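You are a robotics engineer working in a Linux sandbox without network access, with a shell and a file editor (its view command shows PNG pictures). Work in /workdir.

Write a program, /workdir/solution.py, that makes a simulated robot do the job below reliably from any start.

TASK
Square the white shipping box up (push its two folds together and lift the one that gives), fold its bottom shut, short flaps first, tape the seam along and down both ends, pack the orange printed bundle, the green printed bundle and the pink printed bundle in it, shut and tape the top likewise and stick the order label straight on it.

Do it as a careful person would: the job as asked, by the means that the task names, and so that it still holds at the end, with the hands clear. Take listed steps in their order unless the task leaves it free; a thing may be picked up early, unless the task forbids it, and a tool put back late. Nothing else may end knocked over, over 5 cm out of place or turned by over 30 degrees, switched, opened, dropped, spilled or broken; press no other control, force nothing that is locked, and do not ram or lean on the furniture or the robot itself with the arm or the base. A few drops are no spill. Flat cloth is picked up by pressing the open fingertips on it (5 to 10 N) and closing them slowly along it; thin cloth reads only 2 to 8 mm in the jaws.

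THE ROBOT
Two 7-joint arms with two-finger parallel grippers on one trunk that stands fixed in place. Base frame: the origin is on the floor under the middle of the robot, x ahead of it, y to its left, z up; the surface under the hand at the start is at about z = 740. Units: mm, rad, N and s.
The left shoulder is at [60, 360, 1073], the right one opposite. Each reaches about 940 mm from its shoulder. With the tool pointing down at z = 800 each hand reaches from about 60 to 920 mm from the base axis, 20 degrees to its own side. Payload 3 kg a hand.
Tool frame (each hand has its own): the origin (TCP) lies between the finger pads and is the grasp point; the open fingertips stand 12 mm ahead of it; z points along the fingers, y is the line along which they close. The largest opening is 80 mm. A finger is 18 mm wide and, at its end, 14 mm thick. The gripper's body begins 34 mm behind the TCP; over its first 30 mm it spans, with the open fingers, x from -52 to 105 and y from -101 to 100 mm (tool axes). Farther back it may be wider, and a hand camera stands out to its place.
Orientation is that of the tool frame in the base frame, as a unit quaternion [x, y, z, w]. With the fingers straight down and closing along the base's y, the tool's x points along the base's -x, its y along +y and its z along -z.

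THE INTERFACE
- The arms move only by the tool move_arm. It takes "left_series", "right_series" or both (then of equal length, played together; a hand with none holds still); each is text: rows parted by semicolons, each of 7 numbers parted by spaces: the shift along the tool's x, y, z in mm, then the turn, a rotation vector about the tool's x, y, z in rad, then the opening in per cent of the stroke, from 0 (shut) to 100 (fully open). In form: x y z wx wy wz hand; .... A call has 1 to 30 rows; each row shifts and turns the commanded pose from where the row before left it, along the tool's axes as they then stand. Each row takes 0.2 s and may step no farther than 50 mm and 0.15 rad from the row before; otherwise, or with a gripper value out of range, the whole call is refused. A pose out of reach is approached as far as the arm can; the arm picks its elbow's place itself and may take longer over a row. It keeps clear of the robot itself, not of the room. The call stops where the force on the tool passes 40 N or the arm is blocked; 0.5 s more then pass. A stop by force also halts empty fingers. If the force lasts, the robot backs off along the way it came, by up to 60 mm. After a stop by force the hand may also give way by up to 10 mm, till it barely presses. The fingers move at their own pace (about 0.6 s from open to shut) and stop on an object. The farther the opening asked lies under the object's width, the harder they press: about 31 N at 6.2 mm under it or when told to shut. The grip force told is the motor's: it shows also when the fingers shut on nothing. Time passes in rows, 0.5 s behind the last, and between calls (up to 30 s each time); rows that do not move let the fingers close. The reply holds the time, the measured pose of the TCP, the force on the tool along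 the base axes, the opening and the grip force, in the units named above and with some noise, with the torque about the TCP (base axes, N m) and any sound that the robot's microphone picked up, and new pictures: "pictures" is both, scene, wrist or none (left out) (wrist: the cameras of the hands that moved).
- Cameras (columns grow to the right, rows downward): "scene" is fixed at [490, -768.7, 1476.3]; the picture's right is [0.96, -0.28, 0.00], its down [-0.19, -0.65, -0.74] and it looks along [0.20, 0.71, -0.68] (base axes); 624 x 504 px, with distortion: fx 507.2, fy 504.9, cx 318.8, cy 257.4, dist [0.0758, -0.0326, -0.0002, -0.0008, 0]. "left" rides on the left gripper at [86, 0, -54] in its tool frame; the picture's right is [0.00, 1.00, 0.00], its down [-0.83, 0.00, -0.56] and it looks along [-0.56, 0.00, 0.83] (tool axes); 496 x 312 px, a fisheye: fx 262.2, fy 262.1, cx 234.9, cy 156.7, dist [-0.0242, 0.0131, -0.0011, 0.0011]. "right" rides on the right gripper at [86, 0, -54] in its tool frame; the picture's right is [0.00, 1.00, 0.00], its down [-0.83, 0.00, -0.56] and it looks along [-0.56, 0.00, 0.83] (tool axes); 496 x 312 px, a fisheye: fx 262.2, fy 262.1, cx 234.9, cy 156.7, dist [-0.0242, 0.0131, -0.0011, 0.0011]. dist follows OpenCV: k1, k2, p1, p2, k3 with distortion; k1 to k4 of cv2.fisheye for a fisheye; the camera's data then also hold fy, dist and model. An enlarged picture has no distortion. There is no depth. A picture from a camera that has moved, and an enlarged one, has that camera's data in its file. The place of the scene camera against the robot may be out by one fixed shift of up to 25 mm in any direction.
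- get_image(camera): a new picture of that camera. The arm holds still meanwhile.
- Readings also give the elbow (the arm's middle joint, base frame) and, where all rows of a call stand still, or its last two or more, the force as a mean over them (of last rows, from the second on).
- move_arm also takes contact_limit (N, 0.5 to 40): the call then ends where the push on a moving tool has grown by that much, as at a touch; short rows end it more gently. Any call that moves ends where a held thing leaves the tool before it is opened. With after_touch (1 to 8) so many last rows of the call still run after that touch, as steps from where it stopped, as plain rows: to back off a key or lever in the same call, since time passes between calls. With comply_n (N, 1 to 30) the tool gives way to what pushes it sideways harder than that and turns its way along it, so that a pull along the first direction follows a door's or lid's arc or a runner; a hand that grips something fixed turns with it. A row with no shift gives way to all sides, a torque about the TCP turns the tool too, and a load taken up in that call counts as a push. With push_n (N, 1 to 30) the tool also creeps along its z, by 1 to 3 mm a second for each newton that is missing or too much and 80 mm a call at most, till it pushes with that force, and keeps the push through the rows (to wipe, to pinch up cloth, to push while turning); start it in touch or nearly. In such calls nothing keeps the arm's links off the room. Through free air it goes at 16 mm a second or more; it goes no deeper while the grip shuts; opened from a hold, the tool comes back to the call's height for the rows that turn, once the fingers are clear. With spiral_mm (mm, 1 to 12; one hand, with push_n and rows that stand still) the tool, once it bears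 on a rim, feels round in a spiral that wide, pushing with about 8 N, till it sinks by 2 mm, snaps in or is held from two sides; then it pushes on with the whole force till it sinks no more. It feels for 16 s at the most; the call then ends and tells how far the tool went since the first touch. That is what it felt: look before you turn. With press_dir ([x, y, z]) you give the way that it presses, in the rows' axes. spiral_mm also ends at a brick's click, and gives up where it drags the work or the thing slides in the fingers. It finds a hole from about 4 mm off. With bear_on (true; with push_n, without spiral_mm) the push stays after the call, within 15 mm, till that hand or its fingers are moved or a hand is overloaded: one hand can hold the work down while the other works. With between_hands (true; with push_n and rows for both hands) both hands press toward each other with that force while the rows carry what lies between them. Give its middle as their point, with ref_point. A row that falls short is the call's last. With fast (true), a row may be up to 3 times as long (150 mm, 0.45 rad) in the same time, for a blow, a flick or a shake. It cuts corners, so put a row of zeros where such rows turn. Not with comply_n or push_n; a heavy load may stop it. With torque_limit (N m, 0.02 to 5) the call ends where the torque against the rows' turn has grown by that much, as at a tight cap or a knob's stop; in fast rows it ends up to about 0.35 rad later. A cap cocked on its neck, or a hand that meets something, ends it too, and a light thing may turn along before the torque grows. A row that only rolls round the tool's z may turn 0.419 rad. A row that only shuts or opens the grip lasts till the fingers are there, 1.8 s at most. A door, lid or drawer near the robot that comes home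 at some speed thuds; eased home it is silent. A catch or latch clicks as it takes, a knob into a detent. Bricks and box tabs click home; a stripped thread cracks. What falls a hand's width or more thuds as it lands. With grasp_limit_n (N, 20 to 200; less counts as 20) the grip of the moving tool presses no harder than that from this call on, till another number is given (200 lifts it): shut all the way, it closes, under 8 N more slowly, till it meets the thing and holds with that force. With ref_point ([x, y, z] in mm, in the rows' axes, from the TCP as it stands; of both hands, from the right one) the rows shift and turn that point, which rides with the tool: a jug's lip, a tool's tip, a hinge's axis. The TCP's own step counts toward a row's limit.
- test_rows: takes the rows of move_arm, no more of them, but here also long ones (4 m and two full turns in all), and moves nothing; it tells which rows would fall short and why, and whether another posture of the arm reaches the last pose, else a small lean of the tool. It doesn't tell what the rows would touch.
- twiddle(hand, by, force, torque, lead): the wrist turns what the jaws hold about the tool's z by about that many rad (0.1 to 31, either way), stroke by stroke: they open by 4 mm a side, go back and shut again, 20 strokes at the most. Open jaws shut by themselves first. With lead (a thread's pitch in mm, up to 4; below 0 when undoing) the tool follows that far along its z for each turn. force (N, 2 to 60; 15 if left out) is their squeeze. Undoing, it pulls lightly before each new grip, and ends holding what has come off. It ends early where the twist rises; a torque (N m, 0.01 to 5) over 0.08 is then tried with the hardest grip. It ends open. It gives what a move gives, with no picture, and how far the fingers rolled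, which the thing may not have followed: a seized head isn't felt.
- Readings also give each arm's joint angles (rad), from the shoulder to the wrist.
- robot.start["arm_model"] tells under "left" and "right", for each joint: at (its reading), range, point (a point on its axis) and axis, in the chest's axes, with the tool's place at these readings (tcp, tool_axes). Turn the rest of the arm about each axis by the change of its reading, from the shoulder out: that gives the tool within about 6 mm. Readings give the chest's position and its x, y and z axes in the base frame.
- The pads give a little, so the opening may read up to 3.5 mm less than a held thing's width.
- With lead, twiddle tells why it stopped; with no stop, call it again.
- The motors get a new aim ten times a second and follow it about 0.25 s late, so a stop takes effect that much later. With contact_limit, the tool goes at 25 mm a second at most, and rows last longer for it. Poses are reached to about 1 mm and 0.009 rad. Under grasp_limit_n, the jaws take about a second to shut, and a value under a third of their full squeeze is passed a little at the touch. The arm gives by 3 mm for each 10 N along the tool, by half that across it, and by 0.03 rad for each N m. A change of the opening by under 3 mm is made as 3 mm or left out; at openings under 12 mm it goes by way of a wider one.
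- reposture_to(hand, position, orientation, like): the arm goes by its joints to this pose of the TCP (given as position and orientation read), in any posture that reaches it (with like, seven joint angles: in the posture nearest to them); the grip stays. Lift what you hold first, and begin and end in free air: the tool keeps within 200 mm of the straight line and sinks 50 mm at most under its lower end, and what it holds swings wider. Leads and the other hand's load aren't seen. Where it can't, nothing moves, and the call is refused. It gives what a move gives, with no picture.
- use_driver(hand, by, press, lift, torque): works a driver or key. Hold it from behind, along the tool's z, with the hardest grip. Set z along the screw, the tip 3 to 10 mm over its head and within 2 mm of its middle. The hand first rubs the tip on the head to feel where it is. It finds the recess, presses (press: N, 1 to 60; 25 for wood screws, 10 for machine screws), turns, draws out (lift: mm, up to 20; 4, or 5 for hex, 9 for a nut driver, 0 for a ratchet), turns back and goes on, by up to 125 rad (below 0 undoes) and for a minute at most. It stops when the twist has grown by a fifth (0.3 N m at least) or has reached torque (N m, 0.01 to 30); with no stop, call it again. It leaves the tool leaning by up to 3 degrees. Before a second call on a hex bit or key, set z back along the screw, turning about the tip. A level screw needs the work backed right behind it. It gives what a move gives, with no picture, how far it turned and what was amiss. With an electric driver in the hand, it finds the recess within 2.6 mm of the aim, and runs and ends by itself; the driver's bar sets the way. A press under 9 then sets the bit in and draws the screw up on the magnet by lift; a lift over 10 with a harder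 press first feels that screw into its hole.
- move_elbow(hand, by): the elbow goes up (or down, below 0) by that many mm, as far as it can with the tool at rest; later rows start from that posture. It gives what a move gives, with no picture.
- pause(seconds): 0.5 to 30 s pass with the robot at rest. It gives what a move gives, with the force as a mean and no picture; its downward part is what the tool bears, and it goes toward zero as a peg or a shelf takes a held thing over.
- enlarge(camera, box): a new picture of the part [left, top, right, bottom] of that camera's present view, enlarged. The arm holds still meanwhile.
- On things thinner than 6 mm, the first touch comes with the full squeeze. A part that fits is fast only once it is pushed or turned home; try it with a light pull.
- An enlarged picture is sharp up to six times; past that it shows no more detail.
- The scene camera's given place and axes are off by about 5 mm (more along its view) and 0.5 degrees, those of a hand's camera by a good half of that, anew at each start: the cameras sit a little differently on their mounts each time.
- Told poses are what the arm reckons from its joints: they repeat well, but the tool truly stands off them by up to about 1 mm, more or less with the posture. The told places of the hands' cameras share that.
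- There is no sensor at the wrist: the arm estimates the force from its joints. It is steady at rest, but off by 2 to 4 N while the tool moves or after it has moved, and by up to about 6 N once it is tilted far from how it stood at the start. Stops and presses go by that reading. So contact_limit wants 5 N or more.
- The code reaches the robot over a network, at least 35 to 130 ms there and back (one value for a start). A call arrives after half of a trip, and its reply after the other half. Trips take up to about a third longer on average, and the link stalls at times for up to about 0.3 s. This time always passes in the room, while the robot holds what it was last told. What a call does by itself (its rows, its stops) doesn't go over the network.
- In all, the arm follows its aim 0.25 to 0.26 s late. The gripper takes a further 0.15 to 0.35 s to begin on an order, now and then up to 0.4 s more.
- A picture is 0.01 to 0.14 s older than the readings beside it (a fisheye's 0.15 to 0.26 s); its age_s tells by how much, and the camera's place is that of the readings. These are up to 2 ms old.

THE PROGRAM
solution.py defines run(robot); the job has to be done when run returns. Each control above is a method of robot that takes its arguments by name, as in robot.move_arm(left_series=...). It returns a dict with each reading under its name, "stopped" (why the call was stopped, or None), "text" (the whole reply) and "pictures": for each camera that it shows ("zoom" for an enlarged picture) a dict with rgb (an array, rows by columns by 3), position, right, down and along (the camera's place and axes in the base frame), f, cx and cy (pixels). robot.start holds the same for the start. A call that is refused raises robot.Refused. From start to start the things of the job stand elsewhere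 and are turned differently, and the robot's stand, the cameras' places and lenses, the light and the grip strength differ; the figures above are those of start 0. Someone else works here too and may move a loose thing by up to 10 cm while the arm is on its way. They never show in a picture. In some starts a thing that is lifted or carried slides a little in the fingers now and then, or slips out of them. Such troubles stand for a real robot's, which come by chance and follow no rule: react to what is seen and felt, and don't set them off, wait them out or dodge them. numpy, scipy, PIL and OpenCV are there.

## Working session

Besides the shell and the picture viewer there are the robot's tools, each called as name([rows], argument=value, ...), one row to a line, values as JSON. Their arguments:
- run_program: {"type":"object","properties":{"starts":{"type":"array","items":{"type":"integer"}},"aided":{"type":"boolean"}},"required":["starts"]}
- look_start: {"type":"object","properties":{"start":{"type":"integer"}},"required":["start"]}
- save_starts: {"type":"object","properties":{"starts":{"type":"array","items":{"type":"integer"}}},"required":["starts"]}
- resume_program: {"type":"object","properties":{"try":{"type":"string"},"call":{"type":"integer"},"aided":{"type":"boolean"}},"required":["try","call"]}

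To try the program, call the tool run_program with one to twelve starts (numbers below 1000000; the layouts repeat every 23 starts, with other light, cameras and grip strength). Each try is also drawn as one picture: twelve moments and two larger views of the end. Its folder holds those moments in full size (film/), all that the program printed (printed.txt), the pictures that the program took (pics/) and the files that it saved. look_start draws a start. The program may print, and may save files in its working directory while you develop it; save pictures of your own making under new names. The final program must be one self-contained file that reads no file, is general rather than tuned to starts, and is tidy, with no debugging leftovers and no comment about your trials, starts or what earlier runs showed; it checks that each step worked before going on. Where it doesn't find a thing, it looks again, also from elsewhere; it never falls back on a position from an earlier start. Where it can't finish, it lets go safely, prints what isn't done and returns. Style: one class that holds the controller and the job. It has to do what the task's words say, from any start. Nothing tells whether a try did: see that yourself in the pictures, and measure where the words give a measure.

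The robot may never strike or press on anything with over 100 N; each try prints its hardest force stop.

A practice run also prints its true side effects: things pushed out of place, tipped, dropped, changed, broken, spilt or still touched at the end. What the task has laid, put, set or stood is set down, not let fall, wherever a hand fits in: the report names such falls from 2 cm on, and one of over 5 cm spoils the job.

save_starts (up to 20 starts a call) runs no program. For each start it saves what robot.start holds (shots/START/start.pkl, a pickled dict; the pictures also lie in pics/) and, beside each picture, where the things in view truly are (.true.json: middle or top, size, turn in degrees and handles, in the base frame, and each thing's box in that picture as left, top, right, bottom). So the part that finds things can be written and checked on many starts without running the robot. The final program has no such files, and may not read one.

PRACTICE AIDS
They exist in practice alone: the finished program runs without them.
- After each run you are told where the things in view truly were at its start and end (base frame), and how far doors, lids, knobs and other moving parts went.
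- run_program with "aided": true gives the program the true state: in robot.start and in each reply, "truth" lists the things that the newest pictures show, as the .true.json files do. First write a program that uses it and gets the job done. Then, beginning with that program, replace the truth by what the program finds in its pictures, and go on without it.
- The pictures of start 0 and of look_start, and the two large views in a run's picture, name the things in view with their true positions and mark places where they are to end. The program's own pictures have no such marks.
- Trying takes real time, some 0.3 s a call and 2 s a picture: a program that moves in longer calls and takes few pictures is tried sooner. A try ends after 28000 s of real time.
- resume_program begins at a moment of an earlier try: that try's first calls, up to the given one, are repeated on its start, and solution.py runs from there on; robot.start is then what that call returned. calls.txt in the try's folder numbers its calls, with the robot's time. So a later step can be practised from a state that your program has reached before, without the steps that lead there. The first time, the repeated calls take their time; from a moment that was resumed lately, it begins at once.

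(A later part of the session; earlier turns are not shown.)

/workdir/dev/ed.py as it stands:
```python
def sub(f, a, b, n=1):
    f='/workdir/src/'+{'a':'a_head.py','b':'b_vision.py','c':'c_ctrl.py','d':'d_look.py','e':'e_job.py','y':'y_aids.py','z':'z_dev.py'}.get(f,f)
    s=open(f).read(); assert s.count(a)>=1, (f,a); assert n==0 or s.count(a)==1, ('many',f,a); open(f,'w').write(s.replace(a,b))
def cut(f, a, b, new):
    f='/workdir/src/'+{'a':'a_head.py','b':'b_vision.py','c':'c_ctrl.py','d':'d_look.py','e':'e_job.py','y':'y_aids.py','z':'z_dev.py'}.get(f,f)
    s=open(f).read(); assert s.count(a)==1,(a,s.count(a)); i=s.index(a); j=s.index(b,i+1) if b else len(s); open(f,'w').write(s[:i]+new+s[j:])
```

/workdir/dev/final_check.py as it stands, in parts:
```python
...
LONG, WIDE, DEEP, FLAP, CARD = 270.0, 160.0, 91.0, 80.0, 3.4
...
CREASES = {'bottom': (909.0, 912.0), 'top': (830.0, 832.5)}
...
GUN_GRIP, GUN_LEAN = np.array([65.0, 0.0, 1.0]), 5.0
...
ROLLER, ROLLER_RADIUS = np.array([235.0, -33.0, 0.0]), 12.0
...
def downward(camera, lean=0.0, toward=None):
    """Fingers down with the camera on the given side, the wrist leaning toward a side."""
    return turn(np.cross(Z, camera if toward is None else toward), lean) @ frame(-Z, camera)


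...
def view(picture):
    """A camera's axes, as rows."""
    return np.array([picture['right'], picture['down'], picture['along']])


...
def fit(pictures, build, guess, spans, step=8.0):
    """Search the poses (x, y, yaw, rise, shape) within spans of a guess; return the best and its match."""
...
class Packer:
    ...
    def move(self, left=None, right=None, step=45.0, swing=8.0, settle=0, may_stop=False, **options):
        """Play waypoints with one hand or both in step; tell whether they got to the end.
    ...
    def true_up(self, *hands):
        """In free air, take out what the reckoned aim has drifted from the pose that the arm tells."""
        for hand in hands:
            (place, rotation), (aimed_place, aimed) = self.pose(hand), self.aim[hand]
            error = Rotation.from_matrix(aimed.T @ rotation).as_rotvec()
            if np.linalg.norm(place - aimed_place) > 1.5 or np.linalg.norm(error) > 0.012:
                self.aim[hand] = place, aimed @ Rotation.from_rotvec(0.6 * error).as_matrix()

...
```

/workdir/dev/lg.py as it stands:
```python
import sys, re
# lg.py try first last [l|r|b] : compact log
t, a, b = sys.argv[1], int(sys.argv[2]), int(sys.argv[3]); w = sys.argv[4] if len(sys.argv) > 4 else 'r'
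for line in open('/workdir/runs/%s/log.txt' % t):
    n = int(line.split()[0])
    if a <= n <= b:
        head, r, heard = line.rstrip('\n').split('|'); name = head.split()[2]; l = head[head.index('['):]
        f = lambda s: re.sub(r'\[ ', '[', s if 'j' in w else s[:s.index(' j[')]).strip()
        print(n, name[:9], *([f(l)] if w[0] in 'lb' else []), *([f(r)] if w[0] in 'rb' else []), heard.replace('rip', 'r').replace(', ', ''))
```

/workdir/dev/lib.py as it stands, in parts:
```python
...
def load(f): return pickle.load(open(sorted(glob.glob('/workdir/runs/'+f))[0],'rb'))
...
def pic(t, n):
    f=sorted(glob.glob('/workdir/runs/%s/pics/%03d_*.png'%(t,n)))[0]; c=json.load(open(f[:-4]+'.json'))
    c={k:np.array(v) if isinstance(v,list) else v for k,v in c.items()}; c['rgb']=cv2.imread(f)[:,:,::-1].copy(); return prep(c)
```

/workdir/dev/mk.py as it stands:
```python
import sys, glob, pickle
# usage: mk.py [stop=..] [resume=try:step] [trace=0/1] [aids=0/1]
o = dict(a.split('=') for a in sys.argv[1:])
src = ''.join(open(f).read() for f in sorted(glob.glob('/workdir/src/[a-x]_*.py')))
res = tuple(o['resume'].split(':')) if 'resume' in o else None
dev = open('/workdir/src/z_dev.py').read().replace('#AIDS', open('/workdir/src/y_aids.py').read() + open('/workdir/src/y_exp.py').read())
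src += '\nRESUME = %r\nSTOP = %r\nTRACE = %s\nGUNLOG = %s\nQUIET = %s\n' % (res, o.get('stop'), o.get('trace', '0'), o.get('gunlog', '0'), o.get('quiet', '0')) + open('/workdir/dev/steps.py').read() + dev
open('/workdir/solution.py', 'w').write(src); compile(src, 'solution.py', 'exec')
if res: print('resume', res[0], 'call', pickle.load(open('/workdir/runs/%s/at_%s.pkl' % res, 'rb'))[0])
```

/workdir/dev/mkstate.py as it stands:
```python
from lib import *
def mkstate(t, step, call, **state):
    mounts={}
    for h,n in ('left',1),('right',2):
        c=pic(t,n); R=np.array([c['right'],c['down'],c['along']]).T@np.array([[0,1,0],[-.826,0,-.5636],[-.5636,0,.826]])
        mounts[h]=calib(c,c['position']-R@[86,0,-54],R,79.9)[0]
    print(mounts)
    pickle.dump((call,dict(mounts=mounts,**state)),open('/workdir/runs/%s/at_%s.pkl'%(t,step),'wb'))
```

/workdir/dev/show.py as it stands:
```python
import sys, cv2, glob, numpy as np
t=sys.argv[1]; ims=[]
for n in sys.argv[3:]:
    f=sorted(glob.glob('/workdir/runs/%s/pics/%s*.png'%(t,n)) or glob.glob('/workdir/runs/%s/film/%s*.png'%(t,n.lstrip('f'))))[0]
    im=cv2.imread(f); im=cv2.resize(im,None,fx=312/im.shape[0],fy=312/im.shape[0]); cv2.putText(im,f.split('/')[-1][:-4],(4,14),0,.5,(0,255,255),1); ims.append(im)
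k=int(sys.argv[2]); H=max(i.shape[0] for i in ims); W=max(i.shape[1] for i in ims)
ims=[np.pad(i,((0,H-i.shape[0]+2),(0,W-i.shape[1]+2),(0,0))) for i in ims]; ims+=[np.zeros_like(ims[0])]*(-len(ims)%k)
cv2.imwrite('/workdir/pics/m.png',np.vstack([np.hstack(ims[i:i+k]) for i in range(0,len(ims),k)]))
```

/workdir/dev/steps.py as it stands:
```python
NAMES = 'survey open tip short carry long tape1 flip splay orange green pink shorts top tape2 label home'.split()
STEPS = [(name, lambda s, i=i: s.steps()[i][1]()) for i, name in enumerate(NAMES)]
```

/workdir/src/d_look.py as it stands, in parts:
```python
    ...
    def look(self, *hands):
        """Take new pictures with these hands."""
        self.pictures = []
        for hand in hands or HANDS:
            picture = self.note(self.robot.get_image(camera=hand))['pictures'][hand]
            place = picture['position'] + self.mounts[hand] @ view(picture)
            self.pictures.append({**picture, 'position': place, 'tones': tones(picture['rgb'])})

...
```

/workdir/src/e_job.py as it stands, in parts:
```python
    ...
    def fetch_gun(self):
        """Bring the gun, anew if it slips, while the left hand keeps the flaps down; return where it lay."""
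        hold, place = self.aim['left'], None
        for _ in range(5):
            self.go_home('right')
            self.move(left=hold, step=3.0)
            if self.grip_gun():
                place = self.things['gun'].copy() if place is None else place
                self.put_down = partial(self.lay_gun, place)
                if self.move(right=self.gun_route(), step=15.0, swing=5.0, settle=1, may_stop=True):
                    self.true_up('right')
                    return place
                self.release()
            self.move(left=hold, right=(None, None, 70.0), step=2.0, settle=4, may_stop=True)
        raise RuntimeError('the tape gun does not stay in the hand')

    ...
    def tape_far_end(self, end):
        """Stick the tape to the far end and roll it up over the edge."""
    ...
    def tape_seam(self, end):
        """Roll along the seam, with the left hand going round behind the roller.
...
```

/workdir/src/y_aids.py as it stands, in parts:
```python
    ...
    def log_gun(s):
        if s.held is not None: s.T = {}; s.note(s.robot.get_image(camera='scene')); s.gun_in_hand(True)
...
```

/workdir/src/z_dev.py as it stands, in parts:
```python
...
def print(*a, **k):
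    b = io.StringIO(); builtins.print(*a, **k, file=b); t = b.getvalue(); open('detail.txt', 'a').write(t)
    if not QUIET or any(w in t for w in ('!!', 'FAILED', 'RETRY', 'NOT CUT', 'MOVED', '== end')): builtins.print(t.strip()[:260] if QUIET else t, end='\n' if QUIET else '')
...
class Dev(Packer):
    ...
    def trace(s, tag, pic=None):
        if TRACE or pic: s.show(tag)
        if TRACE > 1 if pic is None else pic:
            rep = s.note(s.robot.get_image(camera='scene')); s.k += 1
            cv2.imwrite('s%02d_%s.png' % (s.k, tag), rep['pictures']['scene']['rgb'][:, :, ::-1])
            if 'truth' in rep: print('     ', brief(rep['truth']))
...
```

```bash
cd /workdir && cat src/y_exp.py | head -20; cat > dev/tmp_a.py <<'E'
from mkstate import *
for s,call,npic in (56,114,106),(61,122,105):
    n,d=pickle.load(open(f'/workdir/runs/109_start{s}/at_tape1.pkl','rb'))
    c=pic(f'108_start{s}',npic); c['position']=c['position']+d['mounts']['right']@view(c)
    pose,q=fit([c],shut_model,[*d['box'],0,CREASES['bottom'][1]+CARD/2],[25,25,8,0,0],6.0)
    print(s,d['box'],pose,q,d['aim']['left'][0],d['opening'])
    d['box']=pose[:3]; d['opening']['right']=0.0
    in_hand=downward(-X,GUN_LEAN).T; d['held']=in_hand@(ROLLER-GUN_GRIP),in_hand
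    pickle.dump((call,d),open(f'/workdir/runs/108_start{s}/at_tape1.pkl','wb'))
E
cd dev && python3 tmp_a.py; cd ..; python3 dev/lg.py 109_start56 107 140 b | cut -c1-130
```

```text
56 [655.3    8.8   -9.99] [654.55   7.75 -11.     0.   913.7 ] 0.7260200182596842 [542.54  31.03 919.84] {'left': 60, 'right': 0.0}
61 [657.   -71.8  -14.64] [658.5  -71.5  -15.12   0.   913.7 ] 0.7538881301879883 [545.59 -41.76 919.84] {'left': 60, 'right': 0.0}
107 log_gun [544 29 930] f[0.6 0.6 9.5] w48 [785 -111 1149] f[-0.2 -3.1 -6.2] w22  
108 tape_far_ [544 29 930] f[-0.5 0.7 10.2] w48 [847 -26 1114] f[-0.7 -2.1 -6.1] w22  
109 tape_far_ [544 29 930] f[0.6 0.8 9.3] w48 [870 -29 1036] f[0.7 -0.9 -5.3] w22  
110 tape_far_ [544 29 930] f[0.6 0.7 9.3] w48 [864 -29 1036] f[2. -0.4 -5.7] w22  
111 tape_far_ [543 29 930] f[-0.7 1.2 9.8] w48 [852 -27 1035] f[4. 0.4 -5.2] w22  
112 tape_far_ [543 29 930] f[-1.5 0.9 9.9] w48 [853 -28 1036] f[5.1 -0.6 -5.7] w23  r
113 tape_far_ [543 29 930] f[-2.2 1. 9.5] w48 [852 -27 1070] f[4.5 -0.7 -6.4] w23  rr
114 tape_far_ [543 29 930] f[-0.3 0.5 8.5] w48 [813 -20 1104] f[0.4 -0.9 -4.8] w22  
115 tape_seam [543 29 930] f[-0.2 0.5 8.5] w48 [814 -20 1102] f[0.3 -0.2 -4.9] w22  
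116 tape_seam [543 29 930] f[-0.1 0.3 8.1] w48 [813 -20 1100] f[0.4 0. -3.9] w22  
117 tape_seam [543 29 929] f[0.8 -0.2 6.8] w48 [813 -20 1099] f[0.7 -0.4 -2.2] w22  
118 tape_seam [543 29 929] f[1. -0.7 5.4] w48 [813 -20 1098] f[1.5 -0.5 2.3] w22  r
119 tape_seam [543 29 929] f[1.1 -0.2 5.3] w48 [778 -14 1093] f[2.8 -1. 2.5] w22  r
120 tape_seam [578 226 986] f[-0.6 -1.4 0.3] w48 [778 -14 1093] f[2.3 -1. 2.6] w22  
121 hold_box_ [676 71 955] f[-0.5 -2. 0.2] w16 [778 -14 1093] f[2. 0. 2.6] w22  
122 hold_box_ [676 71 929] f[-7.4 -0.7 27.9] w16 [778 -14 1093] f[2.7 -0.1 2.3] w22  
123 tape_seam [677 71 929] f[-6.1 -1.2 27. ] w16 [548 27 1098] f[1.7 -1.5 3.4] w22  rrrrr
124 tape_seam [677 71 929] f[-6.1 -1.2 27.2] w16 [462 42 1089] f[-2.8 -0.3 1.3] w22  r
125 tape_near [677 71 929] f[-6.7 -1. 27.8] w16 [338 65 965] f[1.3 -2.3 -5.2] w22  
126 tape_near [677 71 929] f[-6.6 -0.9 27.6] w16 [346 64 966] f[0.9 -0.4 -5.5] w22  
127 tape_near [677 71 929] f[-6.4 -1. 27.6] w16 [348 63 966] f[1.1 -0.5 -5.3] w22  
128 tape_near [677 71 929] f[-6.1 -1. 27.5] w16 [350 63 966] f[-0.1 0.3 -5.4] w22  
129 tape_near [677 71 929] f[-5.1 -1.5 27.2] w16 [350 63 965] f[-2.9 1. -4.9] w22  r
130 tape_near [678 71 929] f[-3.1 -2.3 27.3] w16 [351 63 965] f[-5. 0.5 -4.7] w22  
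131 tape_near [678 71 929] f[-2.3 -2.5 27.3] w16 [353 63 934] f[-4.5 -2. -5.7] w22  rr
132 cut_tape [678 71 929] f[-2.7 -2.4 27.5] w16 [415 52 1018] f[1.9 0.9 -6.4] w23  
133 cut_tape [678 71 929] f[-2.8 -2.2 27.4] w16 [430 48 1027] f[1.3 -1. -6.3] w23  
134 cut_tape [678 71 929] f[-2.4 -2.5 27.2] w16 [435 48 1030] f[-2. -0.6 -5.3] w23  snap
135 cut_tape [678 71 929] f[-2.2 -2.5 27. ] w16 [386 56 1031] f[0.9 0.4 -4.7] w23  
136 leave_box [647 221 1016] f[-0.9 -1.6 -0.3] w16 [387 56 1030] f[1.8 -0.2 -4.9] w23  
137 rise [647 221 1096] f[-0.4 -0.4 0.9] w16 [387 56 1030] f[1.7 0.5 -4.8] w23  
138 repose [520 300 1130] f[0.9 -4.1 0.5] w16 [387 56 1030] f[1.4 0.1 -6.1] w23  
139 cut_tape [520 300 1130] f[0.8 -3.1 1.1] w16 [545 28 1159] f[-1. -0.6 -5.2] w23  
140 log_gun [520 300 1130] f[0.8 -3.1 1.1] w16 [545 28 1159] f[-1. -0.6 -5.2] w23  
```

```bash
cd /workdir && cat > src/y_exp.py <<'E'
def probe(s):
    s.aim['right'] = s.pose('right'); s.log_gun(); s.trace('a', True)
    s.tape_far_end('bottom'); s.trace('b', True); s.log_gun(); s.look('left')
    s.tape_seam('bottom')
STEPS[NAMES.index('tape1')] = ('tape1', probe)
E
python3 dev/mk.py resume=108_start56:tape1 stop=flip gunlog=1
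```

```text
resume 108_start56 call 114
```

resume_program(try="108_start56", call=114, aided=true)

```text
start 56: the program ran to its end; ended at 378 s after 36 calls; force stops 1, the hardest at 40 N; side effects: order box back bottom is still touched; tape gun is still touched; picture: runs/110_start56/film.png
truly, at the start (base frame, mm): white shipping box middle [728.0, 143.0, 742.0], turned -99.0 degrees; orange printed bundle middle [744.0, 346.0, 754.0], turned -174.0 degrees; white shipping box inside top [689.0, 150.0, 823.0], turned -99.0 degrees; green printed bundle middle [785.0, 444.0, 754.0], turned -1.0 degrees; pink printed bundle middle [719.0, 562.0, 754.0], turned 160.0 degrees; order label middle [756.0, -412.0, 815.0], turned -81.0 degrees; white shipping box back bottom flap middle [617.0, -1.0, 751.0], turned to 0.0 degrees (shut 90.0, open 0.0); white shipping box right bottom flap middle [612.0, -56.0, 745.0], turned to -0.0 degrees (shut 90.0, open 0.0); white shipping box back wall middle [702.0, -15.0, 751.0], turned to 178.0 degrees (shut 90.0, open 0.0); white shipping box front bottom flap middle [642.0, 157.0, 742.0], turned to 0.0 degrees (shut 90.0, open 0.0); white shipping box left bottom flap middle [655.0, 211.0, 748.0], turned to 0.0 degrees (shut 90.0, open 0.0); white shipping box back top flap middle [787.0, -28.0, 751.0], turned to 0.0 degrees (shut 90.0, open 0.0); white shipping box left wall middle [737.0, 198.0, 748.0], turned to 2.0 degrees (shut 90.0, open 0.0)
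truly, at the end (base frame, mm): white shipping box middle [639.0, -72.0, 866.0], turned -11.0 degrees; orange printed bundle middle [744.0, 346.0, 754.0], turned -174.0 degrees; white shipping box inside top [654.0, 8.0, 906.0], turned -11.0 degrees; green printed bundle middle [785.0, 444.0, 754.0], turned -1.0 degrees; pink printed bundle middle [719.0, 562.0, 754.0], turned 160.0 degrees; order label middle [756.0, -412.0, 815.0], turned -81.0 degrees; white shipping box back bottom flap middle [663.0, 49.0, 915.0], turned to 86.5 degrees (shut 90.0, open 0.0); red tape gun middle [490.0, 41.0, 1074.0], turned -9.0 degrees; white shipping box back wall middle [670.0, 89.0, 866.0], turned to 90.6 degrees (shut 90.0, open 0.0); white shipping box front bottom flap middle [646.0, -32.0, 915.0], turned to 86.3 degrees (shut 90.0, open 0.0); white shipping box right bottom flap middle [749.0, -9.0, 905.0], turned to 93.8 degrees (shut 90.0, open 0.0); white shipping box left bottom flap middle [560.0, 26.0, 906.0], turned to 92.8 degrees (shut 90.0, open 0.0); white shipping box back top flap middle [670.0, 88.0, 780.0], turned to 0.2 degrees (shut 90.0, open 0.0); white shipping box right wall middle [789.0, -17.0, 866.0], turned to 89.4 degrees (shut 90.0, open 0.0); white shipping box left wall middle [520.0, 33.0, 866.0], turned to 89.4 degrees (shut 90.0, open 0.0); white shipping box left top flap middle [520.0, 33.0, 784.0], turned to 0.0 degrees (shut 90.0, open 0.0)
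truly, parts that move: white shipping box back bottom flap turns from 90 (shut) to 0 (open) degrees: 0 at the start, -0.2 to 90.5 on the way, 86.5 at the end; white shipping box right bottom flap turns from 90 (shut) to 0 (open) degrees: -0 at the start, -0 to 154.2 on the way, 93.8 at the end; white shipping box back wall turns from 90 (shut) to 0 (open) degrees: 178 at the start, 45 to 178 on the way, 90.6 at the end; white shipping box front bottom flap turns from 90 (shut) to 0 (open) degrees: 0 at the start, -0.3 to 90.4 on the way, 86.3 at the end; white shipping box left bottom flap turns from 90 (shut) to 0 (open) degrees: 0 at the start, 0 to 152.7 on the way, 92.8 at the end; white shipping box back top flap turns from 90 (shut) to 0 (open) degrees: 0 at the start, -0.3 to 0.9 on the way, 0.2 at the end; white shipping box left wall turns from 90 (shut) to 0 (open) degrees: 2 at the start, 2 to 135 on the way, 89.4 at the end; white shipping box left top flap turns from 90 (shut) to 0 (open) degrees: 0 at the start, 0 to 0 on the way, 0 at the end
resync left
resync right
== tape1 114
   gun in hand #115 t337 [-1  1  5 -1 -1 -1] g22 [0.08, 0.26, 0.07] [-0.8 -1.  -4.5] [ 781 -114 1150]
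a #115 t=337 L[542 28 936] f[ 0.7 -0.2 4.3] w48 j-0.2,0.6,0.6 R[ 781 -114 1150] f[-0.8 -1. -4.5] w22 j1.5,1.2,1.1 
      BOX[639, -73, 866] y-11 t90 Bw=91 bbf=82 btf=-0 fbf=81 lbf=93 ltf=0 lw=89 rbf=94
   gun in hand #124 t345 [ 0 -2  5  0  0  0] g22 [-0.07, -0.48, 0.05] [ 4.4  0.5 -4.2] [ 850  -31 1035]
 far -8 -2.12 0.71 rrr;b #130 t=354 L[542 28 933] f[-0.2 -0.2 0.6] w48 j-0.2,0.6,0.6 R[ 813 -23 1104] f[ 1.8 -0.5 -1.4] w22 j1.5,1.0,1.1 , 
      Bw=91 bbf=84 btf=0 fbf=84 lbf=93 ltf=0 lw=89 rbf=94
 crept 6.36 7.40; rr;   gun in hand #150 t378 [1 0 2 1 0 0] g22 [0.18, 0.33, 0.2] [-0.7 -1.3 -4.6] [ 460   46 1090]
 rrrrrr;== flip 150
```

```bash
cd /workdir && python3 dev/lg.py 109_start61 86 134 b | cut -c1-120; python3 dev/lg.py 109_start56 88 106 b | cut -c1-120; grep -h "hold_box" runs/106_start4[3-7]/log.txt | cut -c1-70 | awk 'NR%2==0'
```

```text
86 repose [546 -44 927] f[-5.2 0.9 12.4] w47 [520 -300 1130] f[0. 1.3 -0.7] w0  
87 fetch_gun [546 -44 927] f[-5.5 1. 12.6] w47 [520 -300 1130] f[-0.3 1.2 -0.5] w0  
88 travel [547 -44 927] f[-5.6 0.7 12.3] w47 [647 -399 1029] f[-1.1 -0.7 -0.5] w0  
89 look [547 -44 927] f[-5.6 0.7 12.3] w47 [647 -399 1029] f[-1.1 -0.7 -0.5] w0  
90 travel [547 -44 927] f[-5.1 1. 12.3] w47 [777 -367 958] f[-1.6 -0.6 1.5] w0  
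91 drag [547 -44 927] f[-4.8 0.5 12.4] w47 [778 -367 830] f[0.4 0.7 2.8] w0  
92 press [547 -44 930] f[-6.5 1.5 7.3] w48 [778 -367 811] f[0.7 1.5 1.8] w0  
93 press [547 -44 930] f[-6.1 1.4 7.4] w48 [778 -367 811] f[-1.8 1.5 6.8] w0  
94 drag [547 -44 930] f[-6.3 1.5 7.3] w48 [760 -336 811] f[1.3 -2.2 6.8] w0  
95 rise [547 -44 930] f[-6. 1.5 6.5] w48 [757 -335 960] f[-1.1 -0.1 -0.5] w0  
96 travel [547 -44 930] f[-6.3 1.1 7. ] w48 [628 -365 1029] f[-1.4 -1.1 0.2] w0  
97 look [547 -44 930] f[-6.3 1.1 7. ] w48 [628 -365 1029] f[-1.4 -1.1 0.2] w0  
98 travel [547 -45 930] f[-5.9 1.1 6.3] w48 [766 -350 960] f[-2.2 0.9 -0.4] w0  
99 drag [547 -45 930] f[-5.8 0.7 6.4] w48 [766 -350 830] f[-1. 1.3 1.1] w0  
100 press [547 -44 933] f[-5.4 -0.5 4. ] w48 [766 -350 811] f[-0.7 1.3 1.1] w0  
101 press [547 -44 933] f[-5.1 -0.7 4.1] w48 [767 -350 811] f[-2.7 1.3 6.5] w0  
102 drag [547 -44 933] f[-5.4 -0.5 4.3] w48 [757 -345 811] f[2.9 0. 4.5] w0  
103 rise [547 -45 934] f[-5.3 -0.5 4. ] w48 [755 -343 959] f[0.7 1.1 -0.6] w0  
104 travel [547 -45 934] f[-5.1 -0.2 4.7] w48 [626 -376 1029] f[-0.1 0.2 1.2] w0  
105 look [547 -45 934] f[-5.1 -0.2 4.7] w48 [626 -376 1029] f[-0.1 0.2 1.2] w0  
106 travel [548 -45 934] f[-4.9 -0.9 7.4] w48 [684 -374 900] f[-2.3 1.4 1.3] w56  
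107 grip_gun [548 -45 934] f[-4.5 -0.5 7. ] w48 [684 -374 819] f[-1.9 0.4 0.3] w56  
108 look [548 -45 934] f[-4.5 -0.5 7. ] w48 [684 -374 819] f[-1.9 0.4 0.3] w56  
109 grip_gun [548 -45 934] f[-4.2 -0.8 6.7] w48 [684 -374 769] f[-1.3 -0.4 1.6] w56  
110 grip [548 -45 934] f[-4.1 -1. 6.5] w48 [684 -374 769] f[-1.2 -0.1 1.4] w29  
111 grip_gun [548 -45 934] f[-4. -0.9 6.5] w48 [697 -373 768] f[-4. 1.3 0.4] w29  
112 grip [548 -45 934] f[-3.9 -1.1 6.4] w48 [698 -373 769] f[-2.3 0.3 0.1] w22  
113 fetch_gun [548 -45 934] f[-5.5 -0.8 7.6] w48 [721 -315 1096] f[-2.1 0.7 -4. ] w22  
114 fetch_gun [548 -45 934] f[-3.9 -1.1 6.2] w48 [777 -202 1149] f[-3.9 4.1 -6. ] w22  
115 log_gun [548 -45 934] f[-3.9 -1.1 6.2] w48 [777 -202 1149] f[-3.9 4.1 -6. ] w22  
116 tape_far_ [548 -45 934] f[-4.4 -1.4 6.5] w48 [845 -122 1114] f[-5.1 6.5 -5.5] w22  
117 tape_far_ [548 -45 934] f[-5.2 -0.5 7.4] w48 [867 -128 1036] f[-3.7 5.7 -4. ] w22  
118 tape_far_ [548 -45 934] f[-4.5 -0.9 6.5] w48 [862 -126 1036] f[-3.4 4.7 -4.1] w22  
119 tape_far_ [547 -45 934] f[-5.2 -0.6 6.8] w48 [850 -124 1036] f[0.5 3.9 -6.8] w22  
120 tape_far_ [547 -45 934] f[-5.8 -0.4 6.9] w48 [851 -124 1037] f[-0.6 4.3 -3.9] w23  r
121 tape_far_ [547 -45 934] f[-6.3 -0.2 7.1] w48 [850 -125 1037] f[1.5 3.4 -4.7] w23  
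122 tape_far_ [547 -45 934] f[-6.6 -0.1 7.1] w48 [851 -125 1037] f[1.5 2.9 -2.5] w24  
123 tape_far_ [546 -45 933] f[-8.1 -0.1 7.8] w48 [851 -125 1070] f[0.7 4.7 -6.3] w24  rr
124 tape_far_ [547 -45 932] f[-4. -0.7 4.1] w48 [812 -113 1104] f[-3.3 4.6 -3.4] w22  
125 tape_seam [547 -45 931] f[-3.3 -0.7 3.7] w48 [812 -113 1103] f[-2.4 4. 1.5] w22  r
126 tape_seam [547 -45 931] f[-3.1 -0.8 3.6] w48 [812 -114 1103] f[-2.1 3.7 4.9] w22  
127 tape_seam [547 -45 931] f[-2.3 -0.4 3.3] w48 [778 -105 1098] f[-1.9 3.5 3.5] w22  r
128 tape_seam [598 150 990] f[-3.6 -1.7 -1.1] w48 [778 -105 1098] f[-3.4 3.8 4.5] w22  
129 hold_box_ [684 -11 954] f[-3. 0.6 -0.7] w16 [778 -104 1098] f[-5.1 4.5 2.9] w22  
130 hold_box_ [683 -12 930] f[-10.2 1.8 25.6] w16 [777 -104 1098] f[-5. 4. 2.4] w22  
131 tape_seam [684 -12 930] f[-9.5 1.4 25.2] w16 [549 -45 1103] f[-2.5 3.8 6.3] w22  rrrrr
132 tape_seam [684 -12 930] f[-10.7 2.3 26.2] w16 [464 -23 1092] f[-6.6 4. -3.4] w22  r
133 tape_near [684 -12 930] f[-11. 2.2 26.6] w16 [340 10 966] f[-4.4 4.9 -4.3] w22  
134 tape_near [684 -12 930] f[-9.6 1.3 25.3] w16 [347 9 967] f[-6.5 4.1 -4.6] w22  
88 travel [543 30 926] f[0.1 -1.8 14.1] w47 [687 -272 1030] f[-0.7 -2.9 -2.1] w0  
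89 look [543 30 926] f[0.1 -1.8 14.1] w47 [687 -272 1030] f[-0.7 -2.9 -2.1] w0  
90 travel [543 30 926] f[0.2 -1.9 13.9] w47 [814 -234 960] f[-0.6 -2. -2.4] w0  
91 drag [543 30 926] f[0.3 -1.8 14. ] w47 [814 -234 832] f[-0.3 -3. -0.9] w0  
92 press [543 30 930] f[0.3 0.7 8.6] w48 [814 -234 810] f[-1.3 -3.2 0.2] w0  
93 press [543 30 930] f[1.1 0.3 7.9] w48 [815 -234 810] f[-3.2 -3.6 4.7] w0  
94 drag [543 30 930] f[1. 0.1 8. ] w48 [812 -210 810] f[-1.2 -4.8 3.7] w0  
95 rise [543 30 930] f[0.6 0.3 8.3] w48 [811 -209 959] f[0.6 -2.4 -1. ] w0  
96 travel [543 29 930] f[1. 0.1 8.3] w48 [684 -247 1030] f[-2.1 -2.6 -0.4] w0  
97 look [543 29 930] f[1. 0.1 8.3] w48 [684 -247 1030] f[-2.1 -2.6 -0.4] w0  
98 travel [543 29 930] f[0.9 0. 9.4] w48 [741 -242 901] f[-0.5 -1.6 -0.1] w56  
99 grip_gun [543 29 930] f[1. 0.6 9.1] w48 [741 -242 820] f[-1.9 -2.7 -2.3] w56  
100 look [543 29 930] f[1. 0.6 9.1] w48 [741 -242 820] f[-1.9 -2.7 -2.3] w56  
101 grip_gun [543 29 930] f[0.7 0.8 9.3] w48 [742 -242 769] f[-2.5 -2.1 -0.4] w56  
102 grip [543 29 930] f[0.8 0.8 9.3] w48 [742 -242 769] f[-2.6 -2.1 -0.2] w29  
103 grip_gun [544 29 930] f[0.8 0.9 9.4] w48 [754 -241 769] f[-2.8 -3.2 -2.4] w29  
104 grip [544 29 930] f[0.6 0.9 9.7] w48 [755 -240 769] f[-1.8 -2.2 -1.5] w22  
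105 fetch_gun [544 29 930] f[0.7 -0.2 9.2] w48 [762 -197 1096] f[-1.4 -3.2 -4.8] w22  
106 fetch_gun [544 29 930] f[0.6 0.6 9.5] w48 [785 -111 1149] f[-0.2 -3.1 -6.2] w22  
116 t343 hold_box_top [677 100 929] f[-3.8 2.8 22.8] w16 j[-0.1 0.6 0.
310 t863 hold_box_top [670 99 849] f[-5.8 2. 26. ] w16 j[-0.2 0.7 0.6 
361 t991 hold_box_top [734 87 850] f[-6.5 3.6 24.3] w16 j[ 0.1 0.9 0.3
116 t337 hold_box_top [711 44 928] f[-5. 0.3 17.2] w16 j[ 0. 0.7 0.4 1
315 t859 hold_box_top [715 46 850] f[-6.2 2.4 18.9] w16 j[-0.2 1. 0.7 
363 t984 hold_box_top [779 32 850] f[-7.8 1.2 17.7] w16 j[ 0.1 1.1 0.3
117 t339 hold_box_top [679 31 928] f[-2.9 0. 15.1] w16 j[ 0.1 0.6 0.4 
354 t955 hold_box_top [678 40 849] f[-5.3 0.9 17.2] w17 j[-0.2 0.8 0.6
403 t1082 hold_box_top [741 29 849] f[-7.4 1.7 15.9] w16 j[ 0.1 0.9 0.
136 t421 hold_box_top [681 30 929] f[-8.2 2.3 25.8] w16 j[ 0. 0.6 0.4 
331 t945 hold_box_top [683 36 850] f[-5. 2.7 19.9] w16 j[-0.2 0.9 0.7 
380 t1075 hold_box_top [744 21 850] f[-4.4 3. 18.5] w16 j[ 0.1 1. 0.3 
122 t348 hold_box_top [683 -55 929] f[-7.1 3.2 23.4] w16 j[ 0.1 0.8 0.
318 t859 hold_box_top [684 -48 849] f[-7.4 2.3 18.6] w16 j[-0.1 1. 0.7
366 t985 hold_box_top [748 -67 850] f[-9.1 2.6 17.9] w17 j[ 0.3 1.2 0.
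```

```bash
cd /workdir && : > src/y_exp.py && cat > dev/tmp_e.py <<'E'
from ed import *
sub('e','''                    self.true_up('right')
                    return place''','''                    self.true_up('right')
                    self.move(left=hold, step=3.0, settle=1)
                    return place''')
sub('e','''        """Bring the gun, anew if it slips, while the left hand keeps the flaps down; return where it lay."""
''','''        """Bring the gun, anew if it slips, while the left hand keeps the flaps down; return where it lay.

        Any stop of the right hand also slackens the left, which therefore takes up its hold again.
        """
''')
E
cd dev && python3 tmp_e.py; cd ..; python3 dev/show.py 108_start60 4 211 224 232 233 238 251 260 261 266 279 286 287 301 302 f10 f11;  sed -n 170,284p runs/108_start60/calls.txt | sed 's/ s move_arm//' | tr '\n' ';' | sed 's/ s get_image/I/g; s/ s reposture_to/R/g'
```

```text
170 477.0;171 479.6;172 484.2;173 486.4;174 486.5I;175 486.6I;176 488.3;177 491.2R;178 493.6R;179 495.8;180 495.9I;181 497.0;182 497.8R;183 500.7;184 502.1;185 507.3;186 509.3;187 510.7;188 513.3;189 520.2;190 522.4;191 525.8;192 525.9I;193 527.5;194 530.5;195 533.1;196 534.9;197 537.5;198 541.9;199 542.0I;200 542.1I;201 544.1;202 547.0R;203 549.3R;204 552.0;205 552.1I;206 553.3;207 554.1R;208 555.6;209 557.1;210 562.3;211 564.3;212 565.7;213 568.5;214 575.1;215 578.9;216 582.7;217 582.8I;218 584.1;219 587.1;220 589.4;221 591.6;222 593.4;223 595.9;224 600.3;225 600.4I;226 600.5I;227 602.4;228 605.2R;229 607.5R;230 609.9;231 610.0I;232 611.1;233 611.9R;234 614.1;235 615.7;236 621.7;237 623.7;238 625.1;239 627.9;240 634.5;241 638.1;242 641.9;243 642.0I;244 643.5;245 646.5;246 648.3;247 650.3;248 652.7;249 657.2;250 657.3I;251 657.4I;252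 659.1;253 662.0R;254 664.2R;255 668.5;256 669.4;257 671.6;258 676.2;259 677.7;260 708.3 s pause;261 711.7;262 716.3;263 716.4I;264 716.5I;265 719.9;266 721.3;267 723.8;268 725.0;269 727.6;270 734.2;271 736.0;272 739.7;273 742.7;274 745.3;275 751.9;276 755.9;277 786.5 s pause;278 788.3;279 792.3;280 796.4;281 798.4;282 800.2;283 802.0R;284 804.5R;
```

View /workdir/pics/m.png

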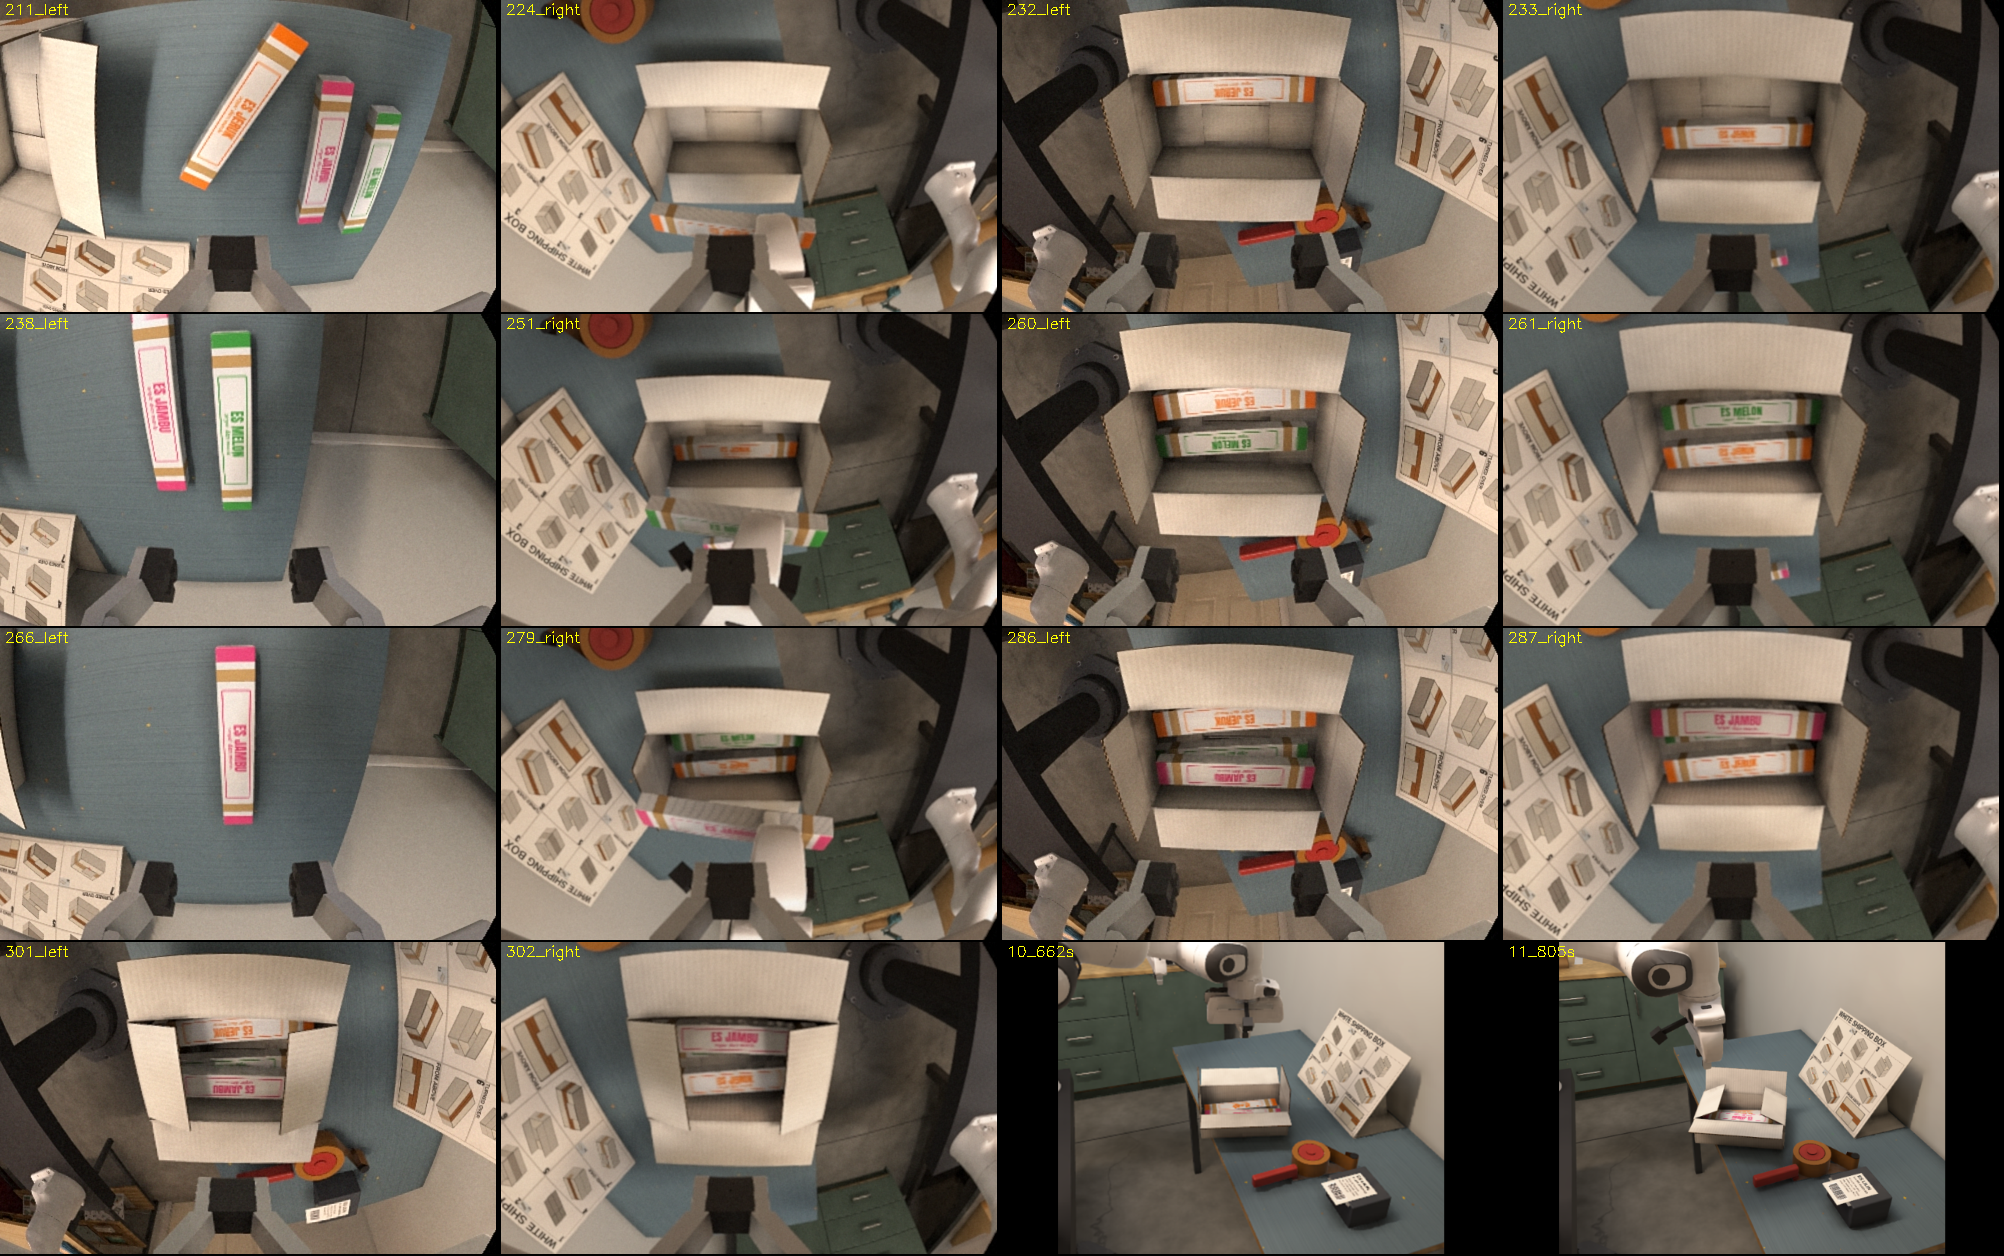

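```bash
cd /workdir && for s in 43 44 45 46 47 48 49 50 51 52; do echo "-- $s"; grep -o "\[('[ogp]'.*\]" runs/106_start$s/detail.txt | tr -d "' " | cut -c1-110 | head -4; done; python3 dev/lg.py 106_start43 205 216 l; grep -n "def overturned_model" -B42 -A22 src/b_vision.py
```

```text
-- 43
[(o,1,37,761.0,183,0)]
[(o,1,51,761.0,180,0),(g,-3,8,761.0,0,0)]
[(o,1,52,761.0,180,0),(g,-2,9,761.0,0,0),(p,0,-37,761.0,179,0)]
[(o,0,52,761.0,180,0),(g,-3,10,761.0,0,0),(p,-1,-37,761.0,179,0)]
-- 44
[(o,-3,36,761.0,3,0)]
[(o,-4,51,761.0,4,0),(g,-3,1,761.0,183,0)]
[(o,-4,52,761.0,4,0),(g,-2,7,761.0,182,0),(p,-2,-43,761.0,181,0)]
[(o,-4,52,761.0,4,0),(g,-2,6,761.0,182,0),(p,-2,-43,761.0,181,0)]
-- 45
[(o,0,36,761.0,3,0)]
[(o,0,36,761.0,3,0)]
[(o,0,35,761.0,3,0)]
[(o,0,50,761.0,0,0),(g,-3,9,761.0,0,0)]
-- 46
[(o,-3,36,762.0,4,1)]
[(o,-2,50,762.0,2,1),(g,-3,7,763.0,2,1)]
[(o,-2,50,762.0,1,1),(g,-3,8,763.0,1,1),(p,-5,-41,764.0,-1,1)]
[(o,-2,51,762.0,1,1),(g,-2,9,763.0,1,1),(p,-4,-40,763.0,-1,1)]
-- 47
[(o,-4,37,762.0,183,1)]
[(o,-3,50,762.0,183,1),(g,-4,1,763.0,1,1)]
[(o,-3,51,762.0,183,1),(g,-4,5,763.0,1,1),(p,-2,-39,764.0,0,1)]
[(o,-3,51,762.0,183,1),(g,-4,6,762.0,1,1),(p,-3,-39,763.0,0,1)]
-- 48
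[(o,-2,36,761.0,2,0)]
[(o,-3,37,761.0,2,0)]
[(o,-2,53,761.0,3,0),(g,-2,0,761.0,183,0)]
[(o,-3,53,761.0,3,0),(g,-2,6,761.0,182,0),(p,-1,-48,761.0,2,0)]
-- 49
[(o,-1,35,762.0,180,1)]
[(o,-1,35,762.0,180,1)]
[(o,0,52,762.0,183,1),(g,-2,2,763.0,3,1)]
[(o,0,53,762.0,182,1),(g,-2,8,762.0,1,1),(p,-2,-40,763.0,-1,1)]
-- 50
[(o,-2,37,762.0,2,1)]
[(o,-1,51,762.0,3,1),(g,-3,3,763.0,2,1)]
[(o,-1,51,762.0,3,1),(g,-3,3,763.0,2,1)]
[(o,-2,51,762.0,2,1),(g,-3,6,763.0,1,1),(p,-5,-39,771.0,179,89)]
-- 51
[(o,-1,36,761.0,183,0)]
[(o,-2,56,761.0,182,0),(g,0,0,761.0,178,0)]
[(o,-2,56,761.0,181,0),(g,1,14,761.0,181,0),(p,3,-37,761.0,1,0)]
[(o,-1,56,761.0,181,0),(g,1,14,761.0,181,0),(p,3,-37,761.0,1,0)]
-- 52
[(o,-1,36,762.0,181,1)]
[(o,0,35,762.0,181,1)]
[(o,0,49,762.0,181,1),(g,-1,6,763.0,1,1)]
[(o,0,49,762.0,180,1),(g,-1,8,763.0,0,1),(p,-4,-41,764.0,179,1)]
205 pick_bund [688 428 873] f[-0.5 0.8 0.3] w56  
206 pick_bund [688 427 764] f[1.3 1.5 1.1] w56  
207 grip [688 427 764] f[1.2 1.2 1.1] w42  
208 pick_bund [688 428 794] f[-0.7 0.8 -1.9] w42  
209 rise [688 428 990] f[-0.3 0.7 -0.5] w42  
210 travel [601 43 991] f[-1. 1. -1.5] w42  
211 travel [601 43 990] f[-0.5 -0.8 0.2] w42  
212 look [601 43 990] f[-0.5 -0.8 0.2] w42  
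213 lay_in [602 44 967] f[0. -2. -0.2] w42  
214 lay_in [601 44 832] f[-0.2 0.3 1.5] w42  
215 lay_in [602 44 802] f[-0.3 0.1 2.2] w42  
216 lay_in [605 60 804] f[-0.8 -0.6 0.4] w42  
155-    flaps = [ends('light', FLAP / 2, 50.0, CREASES['bottom'][0], 7, (end * (LONG - FLAP) / 2, 0.0)) for end in (-1, 1)]
156-    return rims(CREASES['bottom'][1] + FLAP, 90.0, False) + flaps[0] + flaps[1]
157-
158-
159-def upright_model(_):
160-    return rims(CREASES['top'][1] + FLAP, 90.0, True)
161-
162-
163-def spread_model(angle):
164-    """Upright, with the long flaps bent out by an angle."""
165-    features = []
166-    for side in -1, 1:
167-        out, crease = sin(angle) * side * Y + cos(angle) * Z, side * (WIDE + CARD) / 2 * Y + CREASES['top'][1] * Z
168-        rim = crease + FLAP * out
169-        for middle, inward in (crease, out), (rim, -out):
170-            features.append(edge('light', middle - 125.0 * X, middle + 125.0 * X, inward))
171-        for end in -1, 1:
172-            features.append(edge('light', crease + 133.0 * end * X, rim + 133.0 * end * X, -end * X, 7))
173-    return features
174-
175-
176-def shut_model(height):
177-    """The white top on either side of the tape."""
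178-    return (sides('light', 130.0, HALF_WIDE - 1.0, height, 12)
179-            + ends('light', 136.0, 22.0, height, 6, (0.0, -56.0)) + ends('light', 136.0, 22.0, height, 6, (0.0, 56.0)))
180-
181-
182-def bands(width, height):
183-    """The two tan bands round a bundle."""
184-    return [feature for end in (-1, 1) for feature in ends('warm', 6.0, width / 2, height, 4, (end * 89.5, 0.0))]
185-
186-
187-def packed_model(colour, width, height, _):
188-    """A bundle's coloured end caps."""
189-    return [feature for end in (-1, 1) for feature in outline(colour, 8.6, width / 2, height, 3, (end * 114.0, 0.0))]
190-
191-
192-def bundle_model(colour, _):
193-    width, height = SECTIONS[0][0], TABLE + SECTIONS[0][1]
194-    return packed_model(colour, width, height, _) + sides('light', 100.0, width / 2, height, 3)
195-
196-
197:def overturned_model(width, height, _):
198-    """A bundle with a plain face up: it has the bands but no caps."""
199-    return (bands(width, height) + outline('light', BUNDLE_LONG / 2, width / 2, height, 5)
200-            + [edge('plain', [end * 115.0, -9.0, height], [end * 115.0, 9.0, height], count=7) for end in (-1, 1)])
201-
202-
203-def held_model(colour, width, thickness, middle, pitch):
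204-    """A bundle about the point where it is held, its far end tipped down by pitch."""
205-    top = thickness / 2
206-    features = (packed_model(colour, width, top, None) + bands(width, top)
207-                + sides('light', 40.0, width / 2, top, 6, (40.0, 0.0)))
208-    return [(tone, (points + middle) @ turn(Y, pitch).T, turn(Y, pitch) @ inward) for tone, points, inward in features]
209-
210-
211-def gun_model(_):
212-    """The red handle and the red hub of the roll."""
213-    around = np.array([turn(Z, angle) @ X for angle in range(0, 360, 18)])
214-    return sides('red', 55.0, 11.5, 774.0, 10, (5.0, 0.0)) + [('red', GUN_HUB + 35.5 * around, -around)]
215-
216-
217-def label_model(_):
218-    return outline('light', LABEL[0] / 2, LABEL[1] / 2, LABEL_HEIGHT, 8)
219-
```

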